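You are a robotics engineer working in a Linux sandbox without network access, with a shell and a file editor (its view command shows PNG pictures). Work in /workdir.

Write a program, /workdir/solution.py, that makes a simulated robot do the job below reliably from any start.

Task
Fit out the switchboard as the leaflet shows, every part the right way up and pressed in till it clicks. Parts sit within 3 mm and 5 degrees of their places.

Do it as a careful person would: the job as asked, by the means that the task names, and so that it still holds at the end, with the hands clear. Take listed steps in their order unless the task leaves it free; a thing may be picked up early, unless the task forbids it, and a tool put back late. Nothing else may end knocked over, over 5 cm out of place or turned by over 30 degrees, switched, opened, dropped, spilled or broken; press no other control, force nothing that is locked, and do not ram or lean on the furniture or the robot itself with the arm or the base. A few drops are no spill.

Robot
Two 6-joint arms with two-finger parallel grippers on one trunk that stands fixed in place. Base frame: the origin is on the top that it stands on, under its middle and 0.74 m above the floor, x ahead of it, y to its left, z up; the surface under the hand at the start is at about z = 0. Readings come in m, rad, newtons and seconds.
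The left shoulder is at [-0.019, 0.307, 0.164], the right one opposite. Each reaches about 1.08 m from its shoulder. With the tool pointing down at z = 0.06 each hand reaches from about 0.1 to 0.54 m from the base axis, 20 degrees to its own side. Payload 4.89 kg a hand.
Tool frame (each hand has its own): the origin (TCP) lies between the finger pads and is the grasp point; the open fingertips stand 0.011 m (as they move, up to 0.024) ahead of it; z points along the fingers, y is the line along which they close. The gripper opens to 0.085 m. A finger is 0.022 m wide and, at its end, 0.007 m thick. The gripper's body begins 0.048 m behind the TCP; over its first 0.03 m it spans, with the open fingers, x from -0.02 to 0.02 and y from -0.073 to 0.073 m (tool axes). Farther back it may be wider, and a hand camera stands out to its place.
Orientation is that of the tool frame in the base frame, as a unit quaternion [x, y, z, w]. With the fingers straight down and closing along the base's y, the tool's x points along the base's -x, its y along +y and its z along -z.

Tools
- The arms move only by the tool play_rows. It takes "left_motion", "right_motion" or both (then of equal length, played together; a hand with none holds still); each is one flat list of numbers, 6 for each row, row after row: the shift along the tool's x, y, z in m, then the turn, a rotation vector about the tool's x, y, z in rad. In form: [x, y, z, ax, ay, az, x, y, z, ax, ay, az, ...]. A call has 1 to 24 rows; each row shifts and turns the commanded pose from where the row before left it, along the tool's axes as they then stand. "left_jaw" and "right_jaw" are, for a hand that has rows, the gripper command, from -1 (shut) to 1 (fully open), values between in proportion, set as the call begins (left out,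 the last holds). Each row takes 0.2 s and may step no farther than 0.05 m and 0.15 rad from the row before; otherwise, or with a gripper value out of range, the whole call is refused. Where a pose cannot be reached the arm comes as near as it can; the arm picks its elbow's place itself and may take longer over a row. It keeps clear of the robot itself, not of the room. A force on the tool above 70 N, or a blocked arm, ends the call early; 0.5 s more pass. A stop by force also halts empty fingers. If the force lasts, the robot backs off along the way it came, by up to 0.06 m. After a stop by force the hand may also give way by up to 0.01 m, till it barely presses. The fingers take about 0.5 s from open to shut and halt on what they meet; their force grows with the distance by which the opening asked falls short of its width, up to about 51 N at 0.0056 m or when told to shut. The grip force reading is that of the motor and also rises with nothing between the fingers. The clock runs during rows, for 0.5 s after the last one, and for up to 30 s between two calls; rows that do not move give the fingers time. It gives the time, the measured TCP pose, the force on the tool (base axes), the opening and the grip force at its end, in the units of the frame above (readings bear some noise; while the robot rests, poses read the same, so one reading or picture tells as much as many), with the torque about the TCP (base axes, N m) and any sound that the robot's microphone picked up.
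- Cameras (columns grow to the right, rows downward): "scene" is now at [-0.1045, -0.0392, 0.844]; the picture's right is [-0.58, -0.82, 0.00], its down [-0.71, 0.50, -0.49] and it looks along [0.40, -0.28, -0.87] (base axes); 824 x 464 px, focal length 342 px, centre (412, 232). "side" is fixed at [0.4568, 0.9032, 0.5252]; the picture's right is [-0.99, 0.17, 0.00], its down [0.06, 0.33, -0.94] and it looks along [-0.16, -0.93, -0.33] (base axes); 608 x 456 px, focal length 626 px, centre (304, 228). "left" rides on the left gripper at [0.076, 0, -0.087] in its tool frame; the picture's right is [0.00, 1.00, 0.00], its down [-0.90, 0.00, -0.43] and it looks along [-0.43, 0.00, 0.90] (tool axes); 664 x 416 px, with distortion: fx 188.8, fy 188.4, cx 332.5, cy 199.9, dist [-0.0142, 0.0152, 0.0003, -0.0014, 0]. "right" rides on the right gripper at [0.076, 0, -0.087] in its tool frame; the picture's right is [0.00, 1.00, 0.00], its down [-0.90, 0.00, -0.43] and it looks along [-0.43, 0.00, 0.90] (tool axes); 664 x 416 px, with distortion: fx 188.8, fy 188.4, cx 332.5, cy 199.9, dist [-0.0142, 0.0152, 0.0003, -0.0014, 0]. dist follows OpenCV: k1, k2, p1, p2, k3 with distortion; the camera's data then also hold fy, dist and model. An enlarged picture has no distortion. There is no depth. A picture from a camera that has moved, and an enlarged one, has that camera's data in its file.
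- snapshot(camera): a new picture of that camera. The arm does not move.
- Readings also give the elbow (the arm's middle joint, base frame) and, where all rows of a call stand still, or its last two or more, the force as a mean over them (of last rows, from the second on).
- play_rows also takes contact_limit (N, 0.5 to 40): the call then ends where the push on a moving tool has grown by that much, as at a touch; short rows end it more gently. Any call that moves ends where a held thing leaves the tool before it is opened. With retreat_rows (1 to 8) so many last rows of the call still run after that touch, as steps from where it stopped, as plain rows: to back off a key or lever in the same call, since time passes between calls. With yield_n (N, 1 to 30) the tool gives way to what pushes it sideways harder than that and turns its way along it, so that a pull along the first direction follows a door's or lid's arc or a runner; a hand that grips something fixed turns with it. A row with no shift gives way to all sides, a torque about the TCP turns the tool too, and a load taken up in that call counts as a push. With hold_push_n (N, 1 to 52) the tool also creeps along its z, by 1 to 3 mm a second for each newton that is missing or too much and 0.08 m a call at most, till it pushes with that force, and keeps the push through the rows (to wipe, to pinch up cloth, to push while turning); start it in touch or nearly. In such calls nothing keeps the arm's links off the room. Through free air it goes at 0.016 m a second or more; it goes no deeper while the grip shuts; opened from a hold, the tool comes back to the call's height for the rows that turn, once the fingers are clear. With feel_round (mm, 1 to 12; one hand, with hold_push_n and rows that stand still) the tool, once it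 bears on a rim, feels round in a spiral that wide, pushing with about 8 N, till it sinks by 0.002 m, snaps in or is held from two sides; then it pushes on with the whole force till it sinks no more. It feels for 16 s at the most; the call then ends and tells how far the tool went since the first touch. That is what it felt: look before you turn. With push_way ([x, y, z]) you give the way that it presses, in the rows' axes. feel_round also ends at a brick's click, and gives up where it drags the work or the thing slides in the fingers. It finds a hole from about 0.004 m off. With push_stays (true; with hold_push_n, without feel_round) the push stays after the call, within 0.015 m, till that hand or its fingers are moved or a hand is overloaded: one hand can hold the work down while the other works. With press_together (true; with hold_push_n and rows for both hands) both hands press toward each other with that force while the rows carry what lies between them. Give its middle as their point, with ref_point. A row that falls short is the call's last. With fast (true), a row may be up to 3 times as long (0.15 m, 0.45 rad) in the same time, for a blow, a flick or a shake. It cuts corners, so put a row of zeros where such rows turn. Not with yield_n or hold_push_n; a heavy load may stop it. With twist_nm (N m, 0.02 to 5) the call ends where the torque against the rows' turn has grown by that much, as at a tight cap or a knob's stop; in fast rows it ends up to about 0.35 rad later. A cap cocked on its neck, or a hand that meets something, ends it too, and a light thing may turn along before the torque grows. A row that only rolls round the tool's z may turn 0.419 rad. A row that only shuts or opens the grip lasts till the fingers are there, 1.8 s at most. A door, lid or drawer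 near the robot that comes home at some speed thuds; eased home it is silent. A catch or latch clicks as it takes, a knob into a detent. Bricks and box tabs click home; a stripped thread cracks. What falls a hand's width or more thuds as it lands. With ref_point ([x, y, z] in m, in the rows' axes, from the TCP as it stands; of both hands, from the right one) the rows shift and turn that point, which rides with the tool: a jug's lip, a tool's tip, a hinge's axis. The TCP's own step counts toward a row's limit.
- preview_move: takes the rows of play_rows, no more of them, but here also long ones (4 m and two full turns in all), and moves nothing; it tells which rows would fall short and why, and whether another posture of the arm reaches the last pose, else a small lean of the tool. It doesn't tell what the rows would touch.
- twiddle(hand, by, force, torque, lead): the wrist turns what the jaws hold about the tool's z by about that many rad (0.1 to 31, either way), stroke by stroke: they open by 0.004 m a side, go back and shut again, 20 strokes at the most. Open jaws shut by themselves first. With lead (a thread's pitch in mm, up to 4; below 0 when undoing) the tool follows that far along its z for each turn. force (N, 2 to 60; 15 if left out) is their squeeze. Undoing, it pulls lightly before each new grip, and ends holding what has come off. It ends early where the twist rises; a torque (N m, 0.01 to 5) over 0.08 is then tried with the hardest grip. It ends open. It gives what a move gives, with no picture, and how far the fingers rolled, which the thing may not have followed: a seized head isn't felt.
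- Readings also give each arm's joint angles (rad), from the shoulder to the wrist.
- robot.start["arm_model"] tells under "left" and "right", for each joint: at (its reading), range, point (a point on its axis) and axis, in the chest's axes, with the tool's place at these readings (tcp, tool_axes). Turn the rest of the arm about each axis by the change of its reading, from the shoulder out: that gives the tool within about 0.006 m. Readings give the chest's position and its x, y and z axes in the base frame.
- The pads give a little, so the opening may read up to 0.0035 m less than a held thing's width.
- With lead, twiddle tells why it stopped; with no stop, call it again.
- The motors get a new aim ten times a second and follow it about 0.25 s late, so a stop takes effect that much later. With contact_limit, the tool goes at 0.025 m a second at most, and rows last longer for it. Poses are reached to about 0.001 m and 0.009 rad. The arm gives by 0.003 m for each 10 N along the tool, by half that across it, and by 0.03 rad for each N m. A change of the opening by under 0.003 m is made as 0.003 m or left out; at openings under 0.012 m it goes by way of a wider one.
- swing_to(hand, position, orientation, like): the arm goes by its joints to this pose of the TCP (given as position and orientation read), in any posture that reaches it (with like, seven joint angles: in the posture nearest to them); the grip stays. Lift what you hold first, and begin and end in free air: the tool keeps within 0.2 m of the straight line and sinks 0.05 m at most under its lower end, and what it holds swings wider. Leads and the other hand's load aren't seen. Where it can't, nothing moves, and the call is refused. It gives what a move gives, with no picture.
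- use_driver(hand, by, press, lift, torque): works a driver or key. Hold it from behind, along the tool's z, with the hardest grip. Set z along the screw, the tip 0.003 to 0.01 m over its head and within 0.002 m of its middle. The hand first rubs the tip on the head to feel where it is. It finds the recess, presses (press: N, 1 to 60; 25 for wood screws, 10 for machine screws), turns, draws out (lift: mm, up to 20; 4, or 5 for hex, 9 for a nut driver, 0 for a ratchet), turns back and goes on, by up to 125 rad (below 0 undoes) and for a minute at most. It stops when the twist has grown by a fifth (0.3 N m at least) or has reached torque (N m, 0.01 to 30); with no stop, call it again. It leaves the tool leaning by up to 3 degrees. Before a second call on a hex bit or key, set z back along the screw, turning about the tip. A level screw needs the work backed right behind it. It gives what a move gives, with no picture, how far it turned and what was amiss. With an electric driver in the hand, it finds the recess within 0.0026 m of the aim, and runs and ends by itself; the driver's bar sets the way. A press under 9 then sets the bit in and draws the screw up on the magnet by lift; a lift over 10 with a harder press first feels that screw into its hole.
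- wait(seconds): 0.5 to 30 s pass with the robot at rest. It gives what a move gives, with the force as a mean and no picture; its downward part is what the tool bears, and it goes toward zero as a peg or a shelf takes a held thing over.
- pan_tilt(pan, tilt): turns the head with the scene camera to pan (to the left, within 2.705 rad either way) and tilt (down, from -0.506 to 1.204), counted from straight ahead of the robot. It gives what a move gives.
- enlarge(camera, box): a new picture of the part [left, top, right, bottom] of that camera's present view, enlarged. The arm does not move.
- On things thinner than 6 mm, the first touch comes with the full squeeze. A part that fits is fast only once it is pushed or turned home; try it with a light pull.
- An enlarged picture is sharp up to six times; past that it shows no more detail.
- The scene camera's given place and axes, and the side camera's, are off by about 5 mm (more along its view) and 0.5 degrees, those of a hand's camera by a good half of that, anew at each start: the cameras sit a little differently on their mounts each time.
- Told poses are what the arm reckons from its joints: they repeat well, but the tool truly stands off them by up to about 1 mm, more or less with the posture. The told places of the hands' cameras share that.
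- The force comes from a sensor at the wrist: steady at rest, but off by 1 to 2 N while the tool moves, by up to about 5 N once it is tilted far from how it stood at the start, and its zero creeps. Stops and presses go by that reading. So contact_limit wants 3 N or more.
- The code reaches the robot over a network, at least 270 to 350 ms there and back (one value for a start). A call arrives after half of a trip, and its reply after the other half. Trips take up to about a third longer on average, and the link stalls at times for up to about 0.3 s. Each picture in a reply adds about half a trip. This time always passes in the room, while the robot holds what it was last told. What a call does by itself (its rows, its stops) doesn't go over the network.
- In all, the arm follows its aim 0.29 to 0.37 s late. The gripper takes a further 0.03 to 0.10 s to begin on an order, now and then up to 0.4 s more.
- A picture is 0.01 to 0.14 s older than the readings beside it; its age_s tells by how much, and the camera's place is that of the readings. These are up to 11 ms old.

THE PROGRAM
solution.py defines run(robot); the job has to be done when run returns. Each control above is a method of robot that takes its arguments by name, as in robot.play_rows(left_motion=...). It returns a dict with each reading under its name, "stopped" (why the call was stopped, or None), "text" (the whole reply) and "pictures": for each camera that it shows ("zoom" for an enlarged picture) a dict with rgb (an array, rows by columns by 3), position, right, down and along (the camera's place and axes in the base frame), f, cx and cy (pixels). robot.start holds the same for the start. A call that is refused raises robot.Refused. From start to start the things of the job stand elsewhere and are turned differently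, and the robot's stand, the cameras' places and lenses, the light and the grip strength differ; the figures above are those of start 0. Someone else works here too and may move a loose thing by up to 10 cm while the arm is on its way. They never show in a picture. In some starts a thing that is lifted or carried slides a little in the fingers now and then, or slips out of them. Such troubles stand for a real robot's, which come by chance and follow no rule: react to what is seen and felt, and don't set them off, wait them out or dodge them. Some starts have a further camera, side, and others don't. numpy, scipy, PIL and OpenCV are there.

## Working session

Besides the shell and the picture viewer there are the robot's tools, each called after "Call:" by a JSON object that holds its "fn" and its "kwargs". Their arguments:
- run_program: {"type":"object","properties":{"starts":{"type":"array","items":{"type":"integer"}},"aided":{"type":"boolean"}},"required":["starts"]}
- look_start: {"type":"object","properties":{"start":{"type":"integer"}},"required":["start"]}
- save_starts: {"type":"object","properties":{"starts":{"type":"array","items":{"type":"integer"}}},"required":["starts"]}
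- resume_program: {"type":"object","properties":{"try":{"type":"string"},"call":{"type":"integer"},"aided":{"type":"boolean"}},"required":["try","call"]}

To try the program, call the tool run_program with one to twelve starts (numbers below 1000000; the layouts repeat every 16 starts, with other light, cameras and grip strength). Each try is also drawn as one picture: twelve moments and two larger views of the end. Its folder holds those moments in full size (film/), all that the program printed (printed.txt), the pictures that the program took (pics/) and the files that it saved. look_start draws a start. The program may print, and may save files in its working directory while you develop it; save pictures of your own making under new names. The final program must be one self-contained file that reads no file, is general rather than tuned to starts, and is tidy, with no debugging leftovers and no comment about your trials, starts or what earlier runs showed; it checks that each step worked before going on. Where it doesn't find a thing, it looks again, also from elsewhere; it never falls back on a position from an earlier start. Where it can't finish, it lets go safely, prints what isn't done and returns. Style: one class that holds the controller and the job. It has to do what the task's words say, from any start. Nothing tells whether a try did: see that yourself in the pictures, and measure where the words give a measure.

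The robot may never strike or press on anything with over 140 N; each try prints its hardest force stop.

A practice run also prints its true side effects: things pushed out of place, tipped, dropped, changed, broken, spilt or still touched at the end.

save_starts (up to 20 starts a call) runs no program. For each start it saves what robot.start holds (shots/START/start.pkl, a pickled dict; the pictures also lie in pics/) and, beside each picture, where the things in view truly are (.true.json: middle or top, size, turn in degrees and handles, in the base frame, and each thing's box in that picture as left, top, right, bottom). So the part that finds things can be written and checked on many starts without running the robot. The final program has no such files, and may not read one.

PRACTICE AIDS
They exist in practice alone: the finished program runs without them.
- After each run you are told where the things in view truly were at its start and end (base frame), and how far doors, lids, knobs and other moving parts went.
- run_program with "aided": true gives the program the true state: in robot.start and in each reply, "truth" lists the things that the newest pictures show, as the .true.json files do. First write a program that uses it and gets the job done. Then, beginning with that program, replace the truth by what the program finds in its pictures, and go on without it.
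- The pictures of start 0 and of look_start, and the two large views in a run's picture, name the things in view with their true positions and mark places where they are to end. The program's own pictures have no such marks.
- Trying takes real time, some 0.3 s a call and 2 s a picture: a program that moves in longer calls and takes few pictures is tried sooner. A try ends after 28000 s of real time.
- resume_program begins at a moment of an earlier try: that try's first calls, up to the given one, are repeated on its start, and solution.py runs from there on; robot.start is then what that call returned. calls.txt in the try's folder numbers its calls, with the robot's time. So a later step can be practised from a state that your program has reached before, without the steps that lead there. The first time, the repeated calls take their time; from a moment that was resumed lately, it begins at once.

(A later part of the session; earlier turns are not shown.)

```bash
cd /workdir/dev; cat job.py
```

```text
# ------------------------------------------------------------------ the job

# The box and its board, the plugs' rest, the leaflet and the wall on the right, in the box's frame.
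FIXTURES = np.array([*KINDS['box'].inner, block(0, 0, 280, 176, 0, 10), block(0, 114, 168, 40, 0, REST_TOP),
                     block(0, 300, 400, 200, 0, 300), block(700, 0, 200, 2000, 0, 1000)])
GIVE = 0.45 * MM
SWEEPS = ((0.3, np.pi / 2, (-0.88, -0.66, -0.44, -0.22, 0.0)), (0.33, -np.pi / 2, (-0.78, -0.55, -0.33, -0.11)))
LEFT_PARK = (0.35, 0.38, 0.42)
RIGHT_PARK = pointing_down((0.3, -0.15, 0.3), np.pi)
# Heading, lean, offset and height of the hand for the pictures of the box.
BOX_OVERVIEW = (180, 25, (0.03, 0), 0.26)
BOX_CLOSE_UPS = ((270, 0, (0.04, 0.02), 0.2), (180, 25, (0.03, 0), 0.19), (90, 0, (0.04, -0.02), 0.17))
# Plates pass under the arm's shoulder at this height, and go along the rows in a lane further out.
PLATE_HEIGHT = 0.069
LANE_OFFSET, LANE_HEIGHT = 0.07, 0.085
TRIES = 12
HARDEST_PRESS = 50


def require(condition, trouble):
    if not condition:
        raise RuntimeError(trouble)


class SwitchboardFitter:
    """Fits out the switchboard with the right hand, guided by that hand's camera."""

    def __init__(self, robot):
        self.robot = robot
        self.state = robot.start
        self.chance = np.random.default_rng(0)
        self.drift = np.zeros(3)
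        self.aim = self.told_pose()
        self.mount = TOLD_MOUNT
        self.tint = self.box = self.held = self.placed = None
        self.steps, self.fitted, self.things = leaflet(), [], []
        self.sweeps = self.setbacks = 0
        self.snapped = False

    # ---- the job

    def fit_out(self):
        try:
            self.set_up()
            for step in self.steps:
                self.fit(step)
        except (RuntimeError, LookupError, self.robot.Refused) as trouble:
            print(f'Giving up: {trouble}.')
        self.withdraw()
        undone = [step.name for step in self.steps[len(self.fitted):]]
        print('Not fitted: ' + ', '.join(undone) if undone else 'Every part is fitted.')

    def set_up(self):
        """Clear the left hand away, find the box, calibrate the camera on it and find the parts."""
        self.park_left()
        self.move(raised(self.aim, max(0.34 - self.aim[2, 3], 0.01)))
        for _ in range(4):
            try:
                views = self.sweep()
                self.tint = table_tint(views)
                self.calibrate(views)
                self.take_stock(views)
                return
            except RuntimeError as trouble:
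                print(f'Setting up: {trouble}.')
                self.note('TROUBLE', trouble)
        raise LookupError('the box could not be measured')

    def fit(self, step):
        goal = self.box @ rigid(step.shift)
        self.snapped = False
        for self.setbacks in range(TRIES):
            self.note('==', len(self.fitted), step.name)
            try:
                if self.setbacks:
                    self.recover()
                if not (self.held or self.placed):
                    self.fetch(step.name, goal)
                if self.held:
                    self.insert(step, goal)
                self.press_home(step, goal)
                self.fitted.append(step)
                self.save(f'{len(self.fitted):02d}')
                return
            except (RuntimeError, self.robot.Refused) as trouble:
                print(f'{step.name}: {trouble}.')
                self.note('TROUBLE', trouble)
        raise RuntimeError(f'the {step.name} would not go in')

    def recover(self):
        """Get the hand clear after a mishap, and put down what it can't fit as it holds it."""
        self.play([self.aim], may_stop=True)
        if self.held and not self.holds():
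            self.held, self.placed = None, self.held
        if not self.held:
            self.play([self.aim], max(self.state['right_opening'] + 4 * MM, 0.02), may_stop=True)
        plate = self.held and self.held.kind.family == 'plate'
        height = PLATE_HEIGHT - self.held_pose()[2, 3] if plate else self.travel_height(self.aim) - self.aim[2, 3]
        self.shift(max(height, 0) * EZ, may_stop=True)
        if self.held:
            self.held.mishaps += 1
            if self.held.mishaps > 2:
                self.set_down(self.held.origin)

    def withdraw(self):
        """Put down what is still held and take the hand away."""
        try:
            if self.held and self.holds():
                self.set_down(self.held.origin)
            self.travel(RIGHT_PARK)
        except (RuntimeError, self.robot.Refused) as trouble:
            print(f'While withdrawing: {trouble}.')
            if self.held:
                self.shift((0, 0, -self.aim[2, 3]), 4 * MM, may_stop=True, contact_limit=5)
                self.play([self.aim], self.held.grip.opening, may_stop=True)
            self.shift((0, 0, 0.08), may_stop=True)

    # ---- moving

    def told_pose(self, hand='right'):
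        turn = Rotation.from_quat(self.state[hand + '_orientation']).as_rotvec()
        return rigid(self.state[hand + '_position'] + self.drift, turn)

    def held_pose(self):
        return self.aim @ self.held.pose

    def holds(self):
        return self.state['right_opening'] > self.held.grip.width / 2

    def play(self, poses, opening=None, may_stop=False, **options):
        """Take the right hand through these poses. Tells whether it got there, where a stop is allowed."""
        if opening is not None:
            options['right_jaw'] = float(np.clip(2 * opening / FULL_OPENING - 1, -1, 1))
        for first in range(0, len(poses), 24):
            batch = poses[first:first + 24]
            self.state = self.robot.play_rows(right_motion=rows_between([self.aim, *batch]), **options)
            self.snapped |= 'snap' in self.state['text'].partition('heard')[2]
            told, stopped = self.told_pose(), self.state['stopped'] or ''
            miss = twist(inverse(batch[-1]) @ told)
            self.note('play', len(batch), options, 'miss', miss * 1e3, 'F', self.state['right_ft_force'], 'open', self.state['right_opening'], self.state['text'].split('head pan')[-1].partition('\n')[2].replace('\n', ' | '))
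            give = np.linalg.norm(self.state['right_ft_force']) * GIVE
            self.aim = batch[-1]
            if stopped or np.linalg.norm(miss[:3]) > 3 * MM + give or np.linalg.norm(miss[3:]) > 0.025 + 5 * give:
                self.note('TEXT', stopped, '|', self.state['text'].split('time')[0][:300])
                self.aim = told
                if "row's line" in stopped:
                    nearest = min(batch, key=lambda pose: np.linalg.norm(pose[:3, 3] - told[:3, 3]))
                    self.aim = rigid(told[:3, 3] - nearest[:3, 3]) @ nearest
                require(may_stop, 'the hand was stopped' if stopped else 'the hand fell short')
                return False
        return True

    def shift(self, way, stride=0.045, **options):
        return self.play(straight(self.aim, rigid(way) @ self.aim, stride), **options)

    def move(self, target, **options):
        return self.play(straight(self.aim, target), **options)

    def route_to(self, target):
        """A route over everything on the table that the arm can follow to a pose, or None."""
        for margin in (0.02, 0.04, 0.07):
            way = route(self.aim, target, self.travel_height(target), margin)
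            if min(map(arm_margin, way)) > 0.04:
                return way
            some = way[::-int(np.ceil(len(way) / 24))][::-1]
            text = self.robot.preview_move(right_motion=rows_between([self.aim, *some]))['text']
            if 'short' not in text:
                return way
            self.note('preview', margin, len(some), text[:250])
        return None

    def travel(self, target, opening=None):
        for may_stop in (True, False):
            way = self.route_to(target) or route(self.aim, target, self.travel_height(target), 0.07)
            if self.play(way, opening, may_stop):
                break
            require(not self.state['stopped'], 'the hand was stopped on its way')

    def travel_height(self, target):
        """The height at which the hand, and what it holds, clears everything on the table."""
        points = hand_points(FULL_OPENING / 2)
        if self.held:
            points = np.vstack([points, surroundings(self.held.kind, self.held.pose, 0)])
        hang = -min((points @ pose[2, :3]).min() for pose in (self.aim, target))
        tops = [step.shift[2] + step.kind.size[2] for step in self.fitted]
        if self.placed:
            step = self.steps[len(self.fitted)]
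            tops.append(step.shift[2] + step.kind.size[2] + step.catch)
        return max([0.07] + tops) + hang + 0.012

    def park_left(self):
        start = self.told_pose('left')
        up = raised(start, LEFT_PARK[2] - start[2, 3])
        poses = [start, *straight(start, up), *straight(up, rigid(LEFT_PARK - up[:3, 3]) @ up)]
        for first in range(0, len(poses) - 1, 24):
            self.state = self.robot.play_rows(left_motion=rows_between(poses[first:first + 25]))

    # ---- looking

    def look(self, points=None):
        """An enlarged picture from the hand camera that holds these points, or all that lies ahead."""
        box = (166, 15, 498, 223)
        if points is not None:
            pixels = project(Record(pose=self.aim @ self.mount, f=188.8, centre=(332, 200)), points)
            low, high = np.maximum(pixels.min(0), (90, 0)), np.minimum(pixels.max(0), (574, 330))
            half = np.array([1.6, 1]) * max((high - low)[0] / 3.2, (high - low)[1] / 2, 40)
            middle = np.clip((low + high) / 2, half, (664, 416) - half)
            box = np.r_[middle - half, middle + half]
        picture = self.robot.enlarge(camera='right', box=[int(round(side)) for side in box])['pictures']['zoom']
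        axes = Rotation.from_matrix(np.c_[picture['right'], picture['down'], picture['along']])
        tool = rigid(picture['position'], axes.as_rotvec()) @ inverse(TOLD_MOUNT)
        tool[:3, 3] = (tool[:3, 3] + self.state['right_position']) / 2 + self.drift
        if np.linalg.norm(twist(inverse(self.aim) @ tool)[3:]) > 0.012:
            self.aim = tool
        self.aim = rigid(tool[:3, 3] - self.aim[:3, 3]) @ self.aim
        return Record(image=cv2.GaussianBlur(picture['rgb'].astype(np.float32), (0, 0), 0.8), f=picture['f'],
                      centre=np.array([picture['cx'], picture['cy']]), tool=tool, pose=tool @ self.mount,
                      solids=[(tool, finger_boxes(self.state['right_opening']))])

    def sweep(self):
        """Pictures of the whole work area, each time from somewhere else."""
        x, heading, line = SWEEPS[self.sweeps % 2]
        jitter = self.chance.uniform(-0.03, 0.03, 3) * (self.sweeps > 1)
        self.sweeps += 1
        views = []
        for y in line if self.aim[1, 3] < ARM_BASE[1] else line[::-1]:
            self.travel(pointing_down(jitter + (x, y, 0.3), heading), FULL_OPENING)
            views.append(self.look())
            self.show('sweep', views[-1])
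        return views

    def calibrate(self, views):
        """Find the box in the views, look at it from all round, and fit it and the camera's mount to that."""
        def spot(views):
            boxes = find_things(views, self.tint, ['box'])
            require(boxes, 'the box is not to be seen')
            return boxes[0].pose @ flat(0, 0, 0, np.pi * (boxes[0].pose[0, 1] < 0))

        def look(box, heading, lean, offset, height, margin=0.025):
            self.travel(pointing_down((*(box[:2, 3] + offset), height), np.radians(heading), np.radians(lean)))
            return self.look(surroundings(KINDS['box'], box, margin))

        close = [look(spot(views), *BOX_OVERVIEW, 0.09)]
        box = spot(close)
        close += [look(box, *stand) for stand in BOX_CLOSE_UPS]
        fit = solve_mount(close, box)
        self.note('mount', twist(inverse(TOLD_MOUNT) @ fit.mount) * 1e3, 'box', twist(fit.box) * 1e3, fit.support)
        for view in close: self.show('box', view, (KINDS['box'], fit.box))
        require(fit.support > 0.4, 'the pictures of the box do not agree')
        self.mount, self.box = fit.mount, fit.box
        for view in views:
            view.pose = view.tool @ self.mount

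    def take_stock(self, views):
        """Find the parts that are not fitted yet."""
        names = [step.name for step in self.steps[len(self.fitted):]]
        board = [(self.box, block(0, 0, 244, 144, 0, 66)[None])]
        self.things = find_things(views, self.tint, names, board)
        for thing in self.things:
            kind = KINDS[thing.name]
            if kind.turns == 1:
                turn = yaw_of(inverse(thing.pose) @ self.box)
                thing.pose = thing.pose @ flat(0, 0, 0, turn - wrap(turn, np.pi) * (kind.family != 'knob'))
        for thing in self.things: self.note('found', thing.name, thing.pose[:3, 3] * 1e3, round(np.degrees(yaw_of(thing.pose))), round(thing.merit, 2))
        self.note('stock', len(self.things), 'of', len(names))

    def find(self, name):
        """The loose parts of a kind; where none is known, the table is looked over again."""
        views = []
        for _ in range(3):
            if all(thing.name != name for thing in self.things):
                views += self.sweep()
                self.take_stock(views)
        things = [thing for thing in self.things if thing.name == name]
        if not things:
            raise LookupError(f'no {name} is to be seen')
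        return things

    def anchor(self, view, solids=()):
        """Shift a view, and the hand's reckoned place, so that the switchboard lies where it is known to."""
        board = assembly(self.fitted)
        moves = move_grid(*[(way, 2.4 * MM, 0.4 * MM) for way in (SHIFT_X, SHIFT_Y, SHIFT_Z)])
        starts = [self.box, *search_poses(view, board, self.box, solids, moves, most=2)]
        fit = max((refine_pose([view], board, start, [1 * MM] * 3 + [1e-4] * 3, solids, (1.1, 0.8, 0.6, 0.4), self.box)
                   for start in starts), key=lambda fit: fit.support)
        drift = np.clip(self.drift + (self.box - fit.pose)[:3, 3] * (fit.support > 0.35), -3 * MM, 3 * MM)
        back, self.drift = rigid(drift - self.drift), drift
        self.note('anchor', back[:3, 3] * 1e3, drift * 1e3, round(fit.support, 2), round(fit.count))
        view.pose, view.tool, self.aim = back @ view.pose, back @ view.tool, back @ self.aim
        view.solids = [(back @ pose, boxes) for pose, boxes in view.solids]

    def sight_held(self, *others):
        """Measure how the held part lies in the fingers, in a picture that also shows its other poses."""
        held = self.held
        require(self.holds(), 'it slipped out of the fingers')

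        def look():
            poses = (self.held_pose(), *others)
            return self.look(np.vstack([surroundings(held.kind, pose, 20 * MM) for pose in poses]))
< truncated lines 302-313 >
...* 1e3, round(fit.support, 2), round(fit.count))
        if not others: self.show('held', view, (held.kind, view.tool @ fit.pose))
        require(fit.support > 0.35, 'it is not seen to lie well in the fingers')
        held.pose, held.support = fit.pose, fit.support
        return view

    def sight_over(self, goal):
        """Where the held part is, by a picture that shows it together with the switchboard."""
        view = self.sight_held(goal)
        self.anchor(view, [(view.tool @ self.held.pose, self.held.kind.inner)])
        self.show('align', view, (self.held.kind, view.tool @ self.held.pose), (assembly(self.fitted), self.box))
        self.note('at', twist(inverse(goal) @ view.tool @ self.held.pose) * 1e3)
        return view.tool @ self.held.pose

    def sight_loose(self, step, goal):
        """The pose of a part that was let go at its seat, or None if it is not there."""
        view = self.look(surroundings(step.kind, goal, 25 * MM))
        self.anchor(view, [(goal, step.kind.inner)])
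        fits = [refine_pose([view], step.kind, raised(goal, height), [1.5 * MM] * 2 + [3 * MM] + [0.03] * 3,
                            reaches=(2, 1.5, 1, 0.7, 0.5)) for height in np.arange(MM, step.catch + 8 * MM, 3 * MM)]
        fit = max(fits, key=lambda fit: fit.support)
        self.show('loose', view, (step.kind, fit.pose))
        self.note('loose', twist(inverse(goal) @ fit.pose) * 1e3, np.array([f.support for f in fits]), evidence(view, step.kind, fit))
        return fit.pose if evidence(view, step.kind, fit) > LEAST_EVIDENCE else None

    def sight_standing(self, thing):
        """The pose of a part on the table that is still about where it was seen, the way round that it shows."""
        kind = KINDS[thing.name]
        view = self.look(surroundings(kind, thing.pose, 20 * MM))
        fits = [fit_level([view], kind, thing.pose @ flat(0, 0, 0, 2 * np.pi * way / kind.turns), 6 * MM, 0.08,
                          lift=1.2 * MM) for way in range(kind.turns)]
        rates = [evidence(view, kind, fit) - 0.1 * (way > 0) for way, fit in enumerate(fits)]
        self.note('pick', thing.name, twist(inverse(thing.pose) @ fits[0].pose) * 1e3, fits[0].support, np.array(rates))
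        self.show('pick', view, (kind, fits[0].pose))
        require(max(rates) > LEAST_EVIDENCE, 'it no longer lies where it was seen')
        return fits[np.argmax(rates)].pose

    # ---- planning

    def obstacles(self, without=None):
        return ([(self.box, FIXTURES)] + [(self.box @ rigid(step.shift), step.kind.inner) for step in self.fitted]
                + [bounds(thing) for thing in self.things if thing is not without])

    def shortfall(self, tool, opening, margin, without=None):
        """How far above this pose the hand has to stay to keep clear of everything."""
        return max(0, margin - headroom(apply(tool, hand_points(opening)), self.obstacles(without), margin))

    def grasp_cost(self, grip, margin):
        """What speaks against a grip; after a setback chance has a say, so that another one is tried."""
        return grip.cost + max(0, 0.018 - margin) / 0.002 + self.setbacks * self.chance.random()

    def grip_options(self, things, goal):
        """Ways to take one of the things that also serve to fit it, the best first."""
        options = []
        for grip in grips_for(things[0].name):
            place = goal @ grip.pose
            if arm_margin(place) < -0.02:
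                continue
            gap = self.shortfall(place, grip.width + 4 * MM, 0.7 * MM)
            place = raised(place, gap)
            for thing in things:
                grasp = thing.pose @ grip.pose
                margin = min(column_margin(grasp, 0.125), column_margin(place, 0.125))
                turn = winding(grasp, place)
                if gap > 0.015 or margin < 0 or turn > np.pi and KINDS[thing.name].family == 'plate':
                    continue
                if not self.shortfall(grasp, grip.opening, 2 * MM, thing):
                    cost = self.grasp_cost(grip, margin) + gap / 0.005 + turn / 4
                    options.append(Record(thing=thing, grip=grip, poses=(grasp, place), cost=cost))
        return sorted(options, key=lambda option: option.cost)

    def staging_options(self, things):
        """Ways to take one of the things and stand it on a free spot within easy reach, the best first."""
        grips = [askew(grip, skew, roll) for grip in grips_for(things[0].name)
                 for skew in (0, 12, -12, 24, -24) for roll in (0, 10, -10, 20, -20)]
        takes = [(column_margin(thing.pose @ grip.approach, 0.125), thing, grip) for thing in things for grip in grips]
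        spots = [self.box @ flat(x, y, 0) for x in (-0.3, -0.25, -0.2, 0.2, 0.25, 0.3) for y in (0.03, 0.07, 0.11)]
        spots = [spot for spot in spots if headroom(spot[None, :3, 3], self.obstacles(), 0.05) > -MM]
        for margin, thing, grip in sorted(takes, key=lambda take: self.grasp_cost(take[2], take[0])):
            grasp = thing.pose @ grip.approach
            if margin < 0 or self.shortfall(grasp, grip.opening, 2 * MM, thing):
                continue
            for spot in sorted(spots, key=lambda spot: np.linalg.norm(spot[:2, 3] - thing.pose[:2, 3])):
                place = spot @ grip.pose
                if column_margin(place, 0.125) > 0.015 and not self.shortfall(place, grip.opening, 2 * MM):
                    yield Record(thing=thing, grip=grip, spot=spot, poses=(grasp, place))
                    break

    def first_in_reach(self, options):
        for option in islice(options, 10):
            if all(self.route_to(outward(pose, -4 * MM)) for pose in option.poses):
                return option
        return None

    # ---- handling

    def fetch(self, name, goal):
        """Take a part of this kind in a grip that serves to fit it, by way of a free spot if need be."""
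        for _ in range(4):
            things = self.find(name)
            option = self.first_in_reach(self.grip_options(things, goal))
            if option:
                self.pick(option.thing, option.grip)
                return
            option = KINDS[name].family != 'plate' and self.first_in_reach(self.staging_options(things))
            if not option:
                self.things = []
                raise RuntimeError('it lies out of reach')
            self.note('staging')
            self.pick(option.thing, option.grip)
            self.set_down(option.spot)
        raise RuntimeError('no grip serves to fit it')

    def pick(self, thing, grip):
        """Take a part from the table. If that fails, what is known of the table is no longer trusted."""
        self.note('grip', grip.label)
        self.travel(raised(thing.pose @ grip.approach, 0.05), grip.opening)
        known, self.things = self.things, []
        expected, thing.pose = thing.pose, self.sight_standing(thing)
        if abs(yaw_of(inverse(expected) @ thing.pose)) > 1:
            self.things = known
            raise RuntimeError('it stands another way round')
        self.move(thing.pose @ grip.approach, contact_limit=8)
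        self.close_on(thing.name, grip, inverse(grip.pose), thing.pose)
        self.things = [other for other in known if other is not thing]
        self.shift((0, 0, 0.05))
        self.sight_held()

    def close_on(self, name, grip, pose, origin):
        self.play([self.aim], 0)
        require(abs(self.state['right_opening'] - grip.width) < 3 * MM, 'the fingers did not close on it')
        self.held = Record(name=name, kind=KINDS[name], pose=pose, grip=grip, origin=origin, support=0.68, mishaps=0)

    def take_out(self, pose):
        """Take hold again of a part that has not gone into its seat."""
        part = self.placed
        opening = part.grip.width + 4 * MM
        tool = flat(*pose[:3, 3], yaw_of(pose)) @ part.grip.pose
        tool = raised(tool, self.shortfall(tool, opening, 0.7 * MM))
        self.travel(raised(tool, 0.02), opening)
        self.move(tool, may_stop=True, contact_limit=6)
        self.close_on(part.name, part.grip, inverse(self.aim) @ flat(*pose[:3, 3], yaw_of(pose)), part.origin)
        self.placed = None

    def let_go(self, clearance):
        """Open the fingers by this much and draw them up past the part's top."""
        opening = self.held.grip.width + clearance
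        depth = self.held_pose()[2, 3] + self.held.kind.size[2] - apply(self.aim, hand_points(opening))[:, 2].min()
        self.play([self.aim], opening)
        self.held = None
        self.shift((0, 0, depth + 0.012))

    def set_down(self, spot):
        held = self.held
        self.carry(raised(spot, 0.02))
        self.sight_held()
        self.move(raised(spot, 0.006) @ inverse(held.pose))
        self.shift((0, 0, -0.007), 2 * MM, may_stop=True, contact_limit=4)
        self.things.append(Record(name=held.name, pose=spot))
        self.let_go(9 * MM)

    def carry(self, target):
        """Bring the held part to a pose; a plate goes low, and is watched for tilting on its way."""
        if self.held.kind.family != 'plate':
            self.travel(target @ inverse(self.held.pose))
            return
        start = self.held_pose()
        self.shift(max(PLATE_HEIGHT - start[2, 3], 0) * EZ)
        if np.linalg.norm((target - start)[:2, 3]) > 0.01:
            for end in (start, target):
                lane = flat(self.box[0, 3] + LANE_OFFSET, end[1, 3], LANE_HEIGHT, yaw_of(target))
                self.move(lane @ inverse(self.held.pose), contact_limit=6)
                self.sight_held()
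                self.move(lane @ inverse(self.held.pose))
        self.move(raised(target, PLATE_HEIGHT - target[2, 3]) @ inverse(self.held.pose), contact_limit=6)
        self.move(target @ inverse(self.held.pose))

    def align(self, step, goal, hover):
        """Hang the held part at a hover pose, as square to its goal as the step wants; gives its pose there."""
        pose = self.sight_over(goal)
        for _ in range(6):
            if (np.abs(twist(inverse(goal) @ pose)[3:]) < step.squareness).all():
                break
            tool = hover @ inverse(pose) @ self.aim
            self.play([*straight(self.aim, tool @ rigid(turn=(0, 0, 0.03))), tool])
            pose = self.sight_over(goal)
        return pose

    def insert(self, step, goal):
        """Lower the held part into its seat as far as the fingers can go, and let go of it."""
        hover = raised(goal, step.hover)
        if step.name == 'grid frame':
            hover = hover @ flat(-0.07, 0.012, 0)
        self.carry(hover)
        way = (goal - self.align(step, goal, hover))[:3, 3]
        gap = max(self.shortfall(goal @ inverse(self.held.pose), self.held.grip.width + 4 * MM, 0.7 * MM), 1.5 * MM)
        require(gap < step.catch + 2 * MM, 'it lies too deep in the fingers')
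        self.shift(way * (1, 1, 0))
        floor = self.aim[2, 3] + way[2]

        def lower(force):
            """Tells whether the part has got as deep as it has to."""
            self.shift((0, 0, floor + gap - self.aim[2, 3]), 2 * MM, may_stop=True, contact_limit=force)
            require(self.holds(), 'it slipped out of the fingers')
            self.note('inserted', (self.aim[2, 3] - floor) * 1e3, 'gap', gap * 1e3)
            return self.aim[2, 3] - floor < max(gap + MM, step.catch)

        if not lower(6):
            require(step.kind.family != 'plate', 'it caught on the way in')
            self.feel_way_in()
            require(self.aim[2, 3] - floor < max(gap + MM, step.catch), 'it caught on the way in')
        if step.kind.family == 'plug':
            lower(18)
        self.placed = self.held
        self.let_go(4 * MM)

    def feel_way_in(self):
        """Let the held part, which has caught on a rim, feel round for its opening."""
        self.play([self.aim] * 2, may_stop=True, hold_push_n=12, feel_round=3, push_way=(-self.aim[2, :3]).tolist())
        self.note('felt', self.state['text'].split('time')[0][:300])
        self.aim = rigid((self.told_pose() - self.aim)[:3, 3]) @ self.aim
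        require(self.holds(), 'it slipped out of the fingers')

    def press_home(self, step, goal):
        """Press a part that was let go at its seat until it snaps in; take it out again if it can't."""
        presses = 0
        for _ in range(6):
            if self.snapped:
                break
            self.travel(raised(self.fingertips_on(apply(goal, step.spot)), 0.035), step.straddle)
            pose = self.sight_loose(step, goal)
            if pose is None:
                self.placed, self.things = None, []
                raise RuntimeError('it is not at its seat')
            offset = twist(inverse(goal) @ pose)
            if presses == 3 and np.linalg.norm(offset[:3]) < 2.5 * MM:
                print(f'The {step.name} sits in its place, but no click was heard.')
                break
            if presses < 3 and offset[2] < step.proud and np.linalg.norm(offset[:2]) < 2.5 * MM:
                self.press(apply(goal, step.spot), max(apply(pose, step.spot)[2] - apply(goal, step.spot)[2], 2 * MM))
                presses += 1
            elif step.kind.family == 'plate' and self.placed.mishaps < 3:
                self.placed.mishaps += 1
                self.nudge(apply(pose, step.spot), (goal - pose)[:3, 3] + MM * pose[:3, 2] / 0.05)
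            else:
                self.take_out(pose)
                raise RuntimeError('it did not go home')
        else:
            require(self.snapped, 'it did not snap in')
        self.placed = None

    def fingertips_on(self, point):
        """The pose in which the leading edge of the fingertips touches a point."""
        grip = make_grip((0, 0, 0), 270, 16, 0)
        return rigid(point - self.box[:3, 3]) @ self.box @ grip.pose @ rigid((FINGER_WIDTH / 2, 0, 0))

    def press(self, point, proud):
        """Press with the fingertips, harder and harder, on what stands proud of a point."""
        touch = self.fingertips_on(point)
        self.move(raised(touch, proud + 2 * MM))
        while not self.snapped and self.state['right_ft_force'][2] < HARDEST_PRESS:
            depth = touch[2, 3] - self.told_pose()[2, 3]
            if depth > 5 * MM or not self.shift((0, 0, -3.9 * MM), MM, may_stop=True):
                break
        self.note('pressed', (self.told_pose()[2, 3] - touch[2, 3]) * 1e3, self.state['right_ft_force'], self.snapped)
        if not self.move(raised(touch, 0.035), may_stop=True):
            self.move(raised(touch, 0.035))

    def nudge(self, point, way):
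        """Drag a plate that rests on a rim this way, with the fingertips laid lightly on a point of it."""
        way = way * (1, 1, 0)
        self.note('nudge', way * 1e3)
        self.move(raised(self.fingertips_on(point), 3 * MM))
        self.shift((0, 0, -0.008), MM, may_stop=True, contact_limit=4)
        self.shift(way + 0.7 * MM * unit(way) - MM * EZ, MM, may_stop=True)
        self.shift((0, 0, 0.035))
```

```bash
cd /workdir/dev; sed -n 296,318p job.py; cat core.py
```

```text
        held = self.held
        require(self.holds(), 'it slipped out of the fingers')

        def look():
            poses = (self.held_pose(), *others)
            return self.look(np.vstack([surroundings(held.kind, pose, 20 * MM) for pose in poses]))

        view = look()
        fit = fit_held([view], held)
        if fit.support < held.support - 0.08:
            self.note('doubt', round(fit.support, 2))
            self.shift((0.008, 0.008, 0.012))
            aside = look()
            self.show('aside', aside)
            self.shift((-0.008, -0.008, -0.012))
            view = look()
            fit = fit_held([view, aside], held, widely=True)
        self.note('held', twist(held.grip.pose @ fit.pose) * 1e3, round(fit.support, 2), round(fit.count))
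        if not others: self.show('held', view, (held.kind, view.tool @ fit.pose))
        require(fit.support > 0.35, 'it is not seen to lie well in the fingers')
        held.pose, held.support = fit.pose, fit.support
        return view

from itertools import islice
from types import SimpleNamespace as Record

import cv2
import numpy as np
from scipy.optimize import least_squares
from scipy.spatial.transform import Rotation

MM = 0.001
EX, EY, EZ = np.eye(3)


# ---------------------------------------------------------------- geometry

def unit(v):
    return v / np.maximum(np.linalg.norm(v, axis=-1, keepdims=True), 1e-12)


def wrap(angle, period=2 * np.pi):
    return (angle + period / 2) % period - period / 2


def rigid(shift=(0, 0, 0), turn=(0, 0, 0)):
    """The 4 x 4 pose with this shift and this rotation vector."""
    pose = np.eye(4)
    pose[:3, :3] = cv2.Rodrigues(np.array(turn, float))[0]
    pose[:3, 3] = shift
    return pose


def flat(x, y, z, yaw=0.0):
    return rigid((x, y, z), (0, 0, yaw))


def inverse(pose):
    back = np.eye(4)
    back[:3, :3] = pose[:3, :3].T
    back[:3, 3] = -pose[:3, :3].T @ pose[:3, 3]
    return back


def twist(pose):
    """Shift and rotation vector of a pose, as six numbers."""
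    return np.r_[pose[:3, 3], Rotation.from_matrix(pose[:3, :3]).as_rotvec()]


def apply(pose, points):
    return np.asarray(points, float) @ pose[:3, :3].T + pose[:3, 3]


def yaw_of(pose):
    return np.arctan2(pose[1, 0], pose[0, 0])


def project(view, points):
    local = apply(inverse(view.pose), points)
    return view.f * local[..., :2] / np.maximum(local[..., 2:], 1e-3) + view.centre


def back_project(view, pixels, height):
    """Where the rays of these pixels meet the level plane at this height."""
    slopes = (np.asarray(pixels, float) - view.centre) / view.f
    rays = np.concatenate([slopes, np.ones_like(slopes[..., :1])], -1) @ view.pose[:3, :3].T
    eye = view.pose[:3, 3]
    return eye + rays * (height - eye[2]) / np.minimum(rays[..., 2:], -1e-3)


def sample(image, pixels):
    """Bilinear samples of an image at an (n, m, 2) array of pixels."""
    return cv2.remap(image, pixels.astype(np.float32), None, cv2.INTER_LINEAR,
                     borderMode=cv2.BORDER_REPLICATE)


def hidden(points, eye, solids, grow=0.0):
    """Which points lie behind one of the solids, each a (pose, rows of low and high corner)."""
    result = np.zeros(len(points), bool)
    for pose, boxes in solids:
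        back = inverse(pose)
        start = apply(back, points)[:, None]
        way = apply(back, eye) - start
        way[np.abs(way) < 1e-9] = 1e-9
        low, high = (boxes[:, :3] - grow - start) / way, (boxes[:, 3:] + grow - start) / way
        enter, leave = np.minimum(low, high).max(-1), np.maximum(low, high).min(-1)
        result |= ((enter < leave) & (leave > 0) & (enter < 1)).any(1)
    return result


# ------------------------------------------------------------- edge models
# An edge model is an array of samples. Each row holds a point, the edge's direction, the
# normals of the two faces that meet there, the radius that rounds it, the length it stands
# for and whether the picture has to brighten (1) or darken (-1) outward across it. The
# builders take millimetres.

def edge(start, end, face, side, radius=0.0, step=2.0, contrast=0):
    start, end, face, side = (np.array(v, float) for v in (start, end, face, side))
    length = np.linalg.norm(end - start)
    count = max(1, int(length / step))
    points = start + np.outer((np.arange(count) + 0.5) / count, end - start) - radius * (face + side)
    rest = np.r_[unit(end - start), face, side, radius * MM, length / count * MM, contrast]
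    return np.c_[points * MM, np.tile(rest, (count, 1))]


def outline(x, y, width, length, z, face=1, inward=False, corner=0.6, **style):
    """The four level edges of a block's top (face 1) or bottom (-1), or of a window."""
    rows = []
    for side, along, reach, span in ((EX, EY, width, length), (EY, EX, length, width)):
        for sign in (1, -1):
            middle, half = np.array([x, y, z]) + sign * side * reach / 2, along * (span / 2 - corner)
            rows.append(edge(middle - half, middle + half, face * EZ,
                             -sign * side if inward else sign * side, **style))
    return np.vstack(rows)


def uprights(x, y, width, length, low, high, radius=0.0, step=2.0):
    return np.vstack([edge((x + i * width / 2, y + j * length / 2, low),
                           (x + i * width / 2, y + j * length / 2, high), i * EX, j * EY, radius, step)
                      for i in (1, -1) for j in (1, -1)])


def circle(x, y, z, radius, face=1):
    """The top (face 1) or bottom (-1) rim of an upright cylinder, or a painted dot."""
    count = int(np.clip(4 * radius, 8, 40))
    angles = 2 * np.pi * np.arange(count) / count
    out = np.c_[np.cos(angles), np.sin(angles), np.zeros(count)]
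    return np.c_[((x, y, z) + radius * out) * MM, np.cross(EZ, out), np.tile(face * EZ, (count, 1)), out,
                 np.tile((0, min(2 * np.pi / count, 0.35) * radius * MM, 0), (count, 1))]


def flanks(x, y, low, high, radius):
    """The two lines along which an upright cylinder is seen against its background."""
    ends, none = ((x, y, low), (x, y, high)), np.zeros(3)
    return np.vstack([edge(*ends, none, none, radius, 1.0), edge(*ends[::-1], none, none, radius, 1.0)])


def dome(z, radius):
    """The line along which the upper half of a ball is seen against its background."""
    rows = circle(0, 0, z, radius)
    rows[:, :3], rows[:, 6:12], rows[:, 12] = z * MM * EZ, np.r_[0, 0, 0, EZ], radius * MM
    return rows


def block(x, y, width, length, low, high):
    return np.array([x - width / 2, y - length / 2, low, x + width / 2, y + length / 2, high]) * MM


def visible_edges(view, model, pose, solids=()):
    """The samples of a model that a view shows: points in the model's frame, pixels, outward normals."""
    eye = apply(inverse(pose), view.pose[:3, 3])
    points, along, face, side = (model.edges[:, i:i + 3] for i in (0, 3, 6, 9))
    sight = unit(eye - points)
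    facing, siding = (face * sight).sum(1), (side * sight).sum(1)
    round_flank = ~face.any(1)
    across = unit(np.cross(along, sight))
    inward = (across * (face + side)).sum(1) < 0
    across[inward] *= -1
    along = np.where(inward[:, None], -along, along)
    crease = (facing > 0) & (siding > 0)
    points = points + model.edges[:, 12:13] * np.where(crease[:, None], unit(face + side), across)
    keep = np.where(round_flank, ~inward, (facing > 0.08) | (siding > 0.15))
    keep &= np.abs((along * sight).sum(1)) < 0.93
    keep &= ~(crease & (np.minimum(facing, siding) < 0.04))
    keep[keep] = ~hidden(points[keep] + sight[keep] * MM, eye, [(np.eye(4), model.inner)], -0.3 * MM)
    world = apply(pose, points)
    pixels = project(view, world)
    size = np.array(view.image.shape[1::-1])
    keep &= ((pixels > 4) & (pixels < size - 5)).all(1)
    keep[keep] = ~hidden(world[keep], view.pose[:3, 3], list(solids) + view.solids, 0.8 * MM)
    points, world, pixels = points[keep], world[keep], pixels[keep]
    stride = project(view, world + (along[keep] * model.edges[keep, 13:14]) @ pose[:3, :3].T) - pixels
    trust = np.where(crease[keep] & (model.edges[keep, 12] > 0), 0.25, 1.0)
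    scale = view.f / apply(inverse(view.pose), world)[:, 2]
    return Record(points=points, pixels=pixels, stride=stride, trust=trust, scale=scale, keep=keep,
                  normal=unit(stride[:, ::-1] * (-1, 1)), contrast=model.edges[keep, 14:])


def edge_strength(view, seen, reach):
    """Colour gradient across each seen edge sample, at each whole pixel within the reach."""
    offsets = np.arange(-reach - 1, reach + 2)
    line = seen.pixels[:, None] + offsets[:, None] * seen.normal[:, None]
    profile = np.mean([sample(view.image, line + share * seen.stride[:, None])
                       for share in (-0.4, -0.2, 0, 0.2, 0.4)], 0)
    rise = profile[:, 2:] - profile[:, :-2]
    slope = np.linalg.norm(rise, axis=-1) * (rise.sum(-1) * seen.contrast >= 0)
    return slope * 110 / (cv2.dilate(profile[:, 1:-1].mean(-1), np.ones((1, 13))) + 30)


def match_edges(view, model, pose, solids, reach):
    """Pair the model's visible samples with the picture's edges within the reach (metres)."""
    seen = visible_edges(view, model, pose, solids)
    if len(seen.points) == 0:
        seen.found, seen.weight = seen.pixels, seen.trust
        return seen
    limit = np.maximum(reach * seen.scale, 1.5)
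    span = int(limit.max()) + 2
    strength = edge_strength(view, seen, span)
    offsets = np.arange(-span + 1, span)
    left, middle, right = strength[:, :-2], strength[:, 1:-1], strength[:, 2:]
    peaks = (middle >= left) & (middle > right) & (np.abs(offsets) <= limit[:, None] + 0.5)
    merit = peaks * middle * np.exp(-(offsets / limit[:, None]) ** 2)
    best, rows = merit.argmax(1), np.arange(len(merit))
    left, middle, right = left[rows, best], middle[rows, best], right[rows, best]
    shift = offsets[best] + 0.5 * (left - right) / np.minimum(left - 2 * middle + right, -1e-6)
    clear = merit[rows, best] > 0
    seen.found = seen.pixels + np.where(clear, shift, 0)[:, None] * seen.normal
    seen.weight = clear * seen.trust * np.clip((middle - 2.5) / 6, 0, 1)
    return seen


def edge_errors(view, seen, pose):
    """Distance in metres of each matched sample from its edge in the picture."""
    return ((project(view, apply(pose, seen.points)) - seen.found) * seen.normal).sum(1) / seen.scale


def edge_slopes(view, seen, pose):
    """How each sample's distance changes with a small shift and turn in the model's frame."""
    slopes = (seen.pixels - view.centre) / view.f
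    push = np.c_[seen.normal, -(slopes * seen.normal).sum(1)] @ view.pose[:3, :3].T @ pose[:3, :3]
    return np.c_[push, np.cross(seen.points, push)]


def search_poses(view, model, pose, solids, moves, slack=0.15 * MM, most=1):
    """Of many small moves in the model's frame, take those that lay most edges on edges."""
    seen = visible_edges(view, model, pose, solids)
    if len(seen.points) < 8:
        return [pose]
    slopes = (edge_slopes(view, seen, pose).T * seen.scale).astype(np.float32)
    span = min(int(np.abs(moves[::len(moves) // 500 + 1] @ slopes).max()) + 2, 150)
    strength = np.tanh(np.maximum(edge_strength(view, seen, span) - 2, 0) / 12).astype(np.float32)
    strength = cv2.dilate(strength, np.ones((1, 2 * int(slack * np.median(seen.scale) + 0.5) + 1)))
    some = np.arange(0, len(strength), len(strength) // 300 + 1)
    scores = np.concatenate([
        strength[some, np.clip(batch.astype(np.float32) @ slopes[:, some] + span + 0.5, 0, 2 * span).astype(int)]
        @ seen.trust[some] for batch in np.array_split(moves, len(moves) // 4000 + 1)])
    best = []
    for move in moves[np.argsort(-scores)[:300]]:
        if len(best) < most and all(np.std((move - other) @ slopes / seen.scale) > 2 * slack for other in best):
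            best.append(move)
    return [pose @ rigid(move[:3], move[3:]) for move in best]


def search_pose(view, model, pose, solids, moves):
    return search_poses(view, model, pose, solids, moves)[0]


def move_grid(*ranges):
    """All combinations of moves; each range is (direction as six numbers, extent, step)."""
    steps = [np.arange(-round(extent / step), round(extent / step) + 1) * step for _, extent, step in ranges]
    amounts = np.stack(np.meshgrid(*steps), -1).reshape(-1, len(ranges))
    return amounts @ np.array([direction for direction, _, _ in ranges], float)


def refine_pose(views, model, pose, spread, solids=(), reaches=(0.9, 0.6, 0.4, 0.35), prior=None):
    """Fit a pose to the edges in the views; spread is the prior's deviation in the model's frame."""
    prior = pose if prior is None else prior
    stiffness = np.diag(1 / np.square(spread))
    support = count = 0
    for reach in reaches:
        matches = [(view, match_edges(view, model, pose, solids, reach * MM)) for view in views]
        matches = [(view, seen) for view, seen in matches if len(seen.points)]
        if not matches:
            return Record(pose=pose, support=0.0, count=0)
        weight = np.concatenate([seen.weight for _, seen in matches])
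        slopes = np.vstack([edge_slopes(view, seen, pose) for view, seen in matches])
        grain = np.concatenate([np.maximum(0.3 * reach * MM, 0.4 / seen.scale) for _, seen in matches])
        for _ in range(4):
            errors = np.concatenate([edge_errors(view, seen, pose) for view, seen in matches])
            robust = weight / (1 + (errors / grain) ** 2) / (3 * grain) ** 2
            step = np.linalg.solve(slopes.T * robust @ slopes + stiffness,
                                   -slopes.T @ (robust * errors) - stiffness @ twist(inverse(prior) @ pose))
            pose = pose @ rigid(step[:3], step[3:])
        count = sum(seen.trust.sum() for _, seen in matches)
        support = (weight * (np.abs(errors) < 2 * grain)).sum() / count
    return Record(pose=pose, support=support, count=count)


def rectify(view, pose, half_width, half_length, pitch):
    """The picture as it lies on the x-y plane of a pose: x to the right, y upward."""
    xs, ys = np.arange(-half_width, half_width, pitch), np.arange(half_length, -half_length, -pitch)
    grid = np.stack([*np.meshgrid(xs + pitch / 2, ys - pitch / 2), np.zeros((len(ys), len(xs)))], -1)
    return sample(view.image, project(view, apply(pose, grid)))
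```

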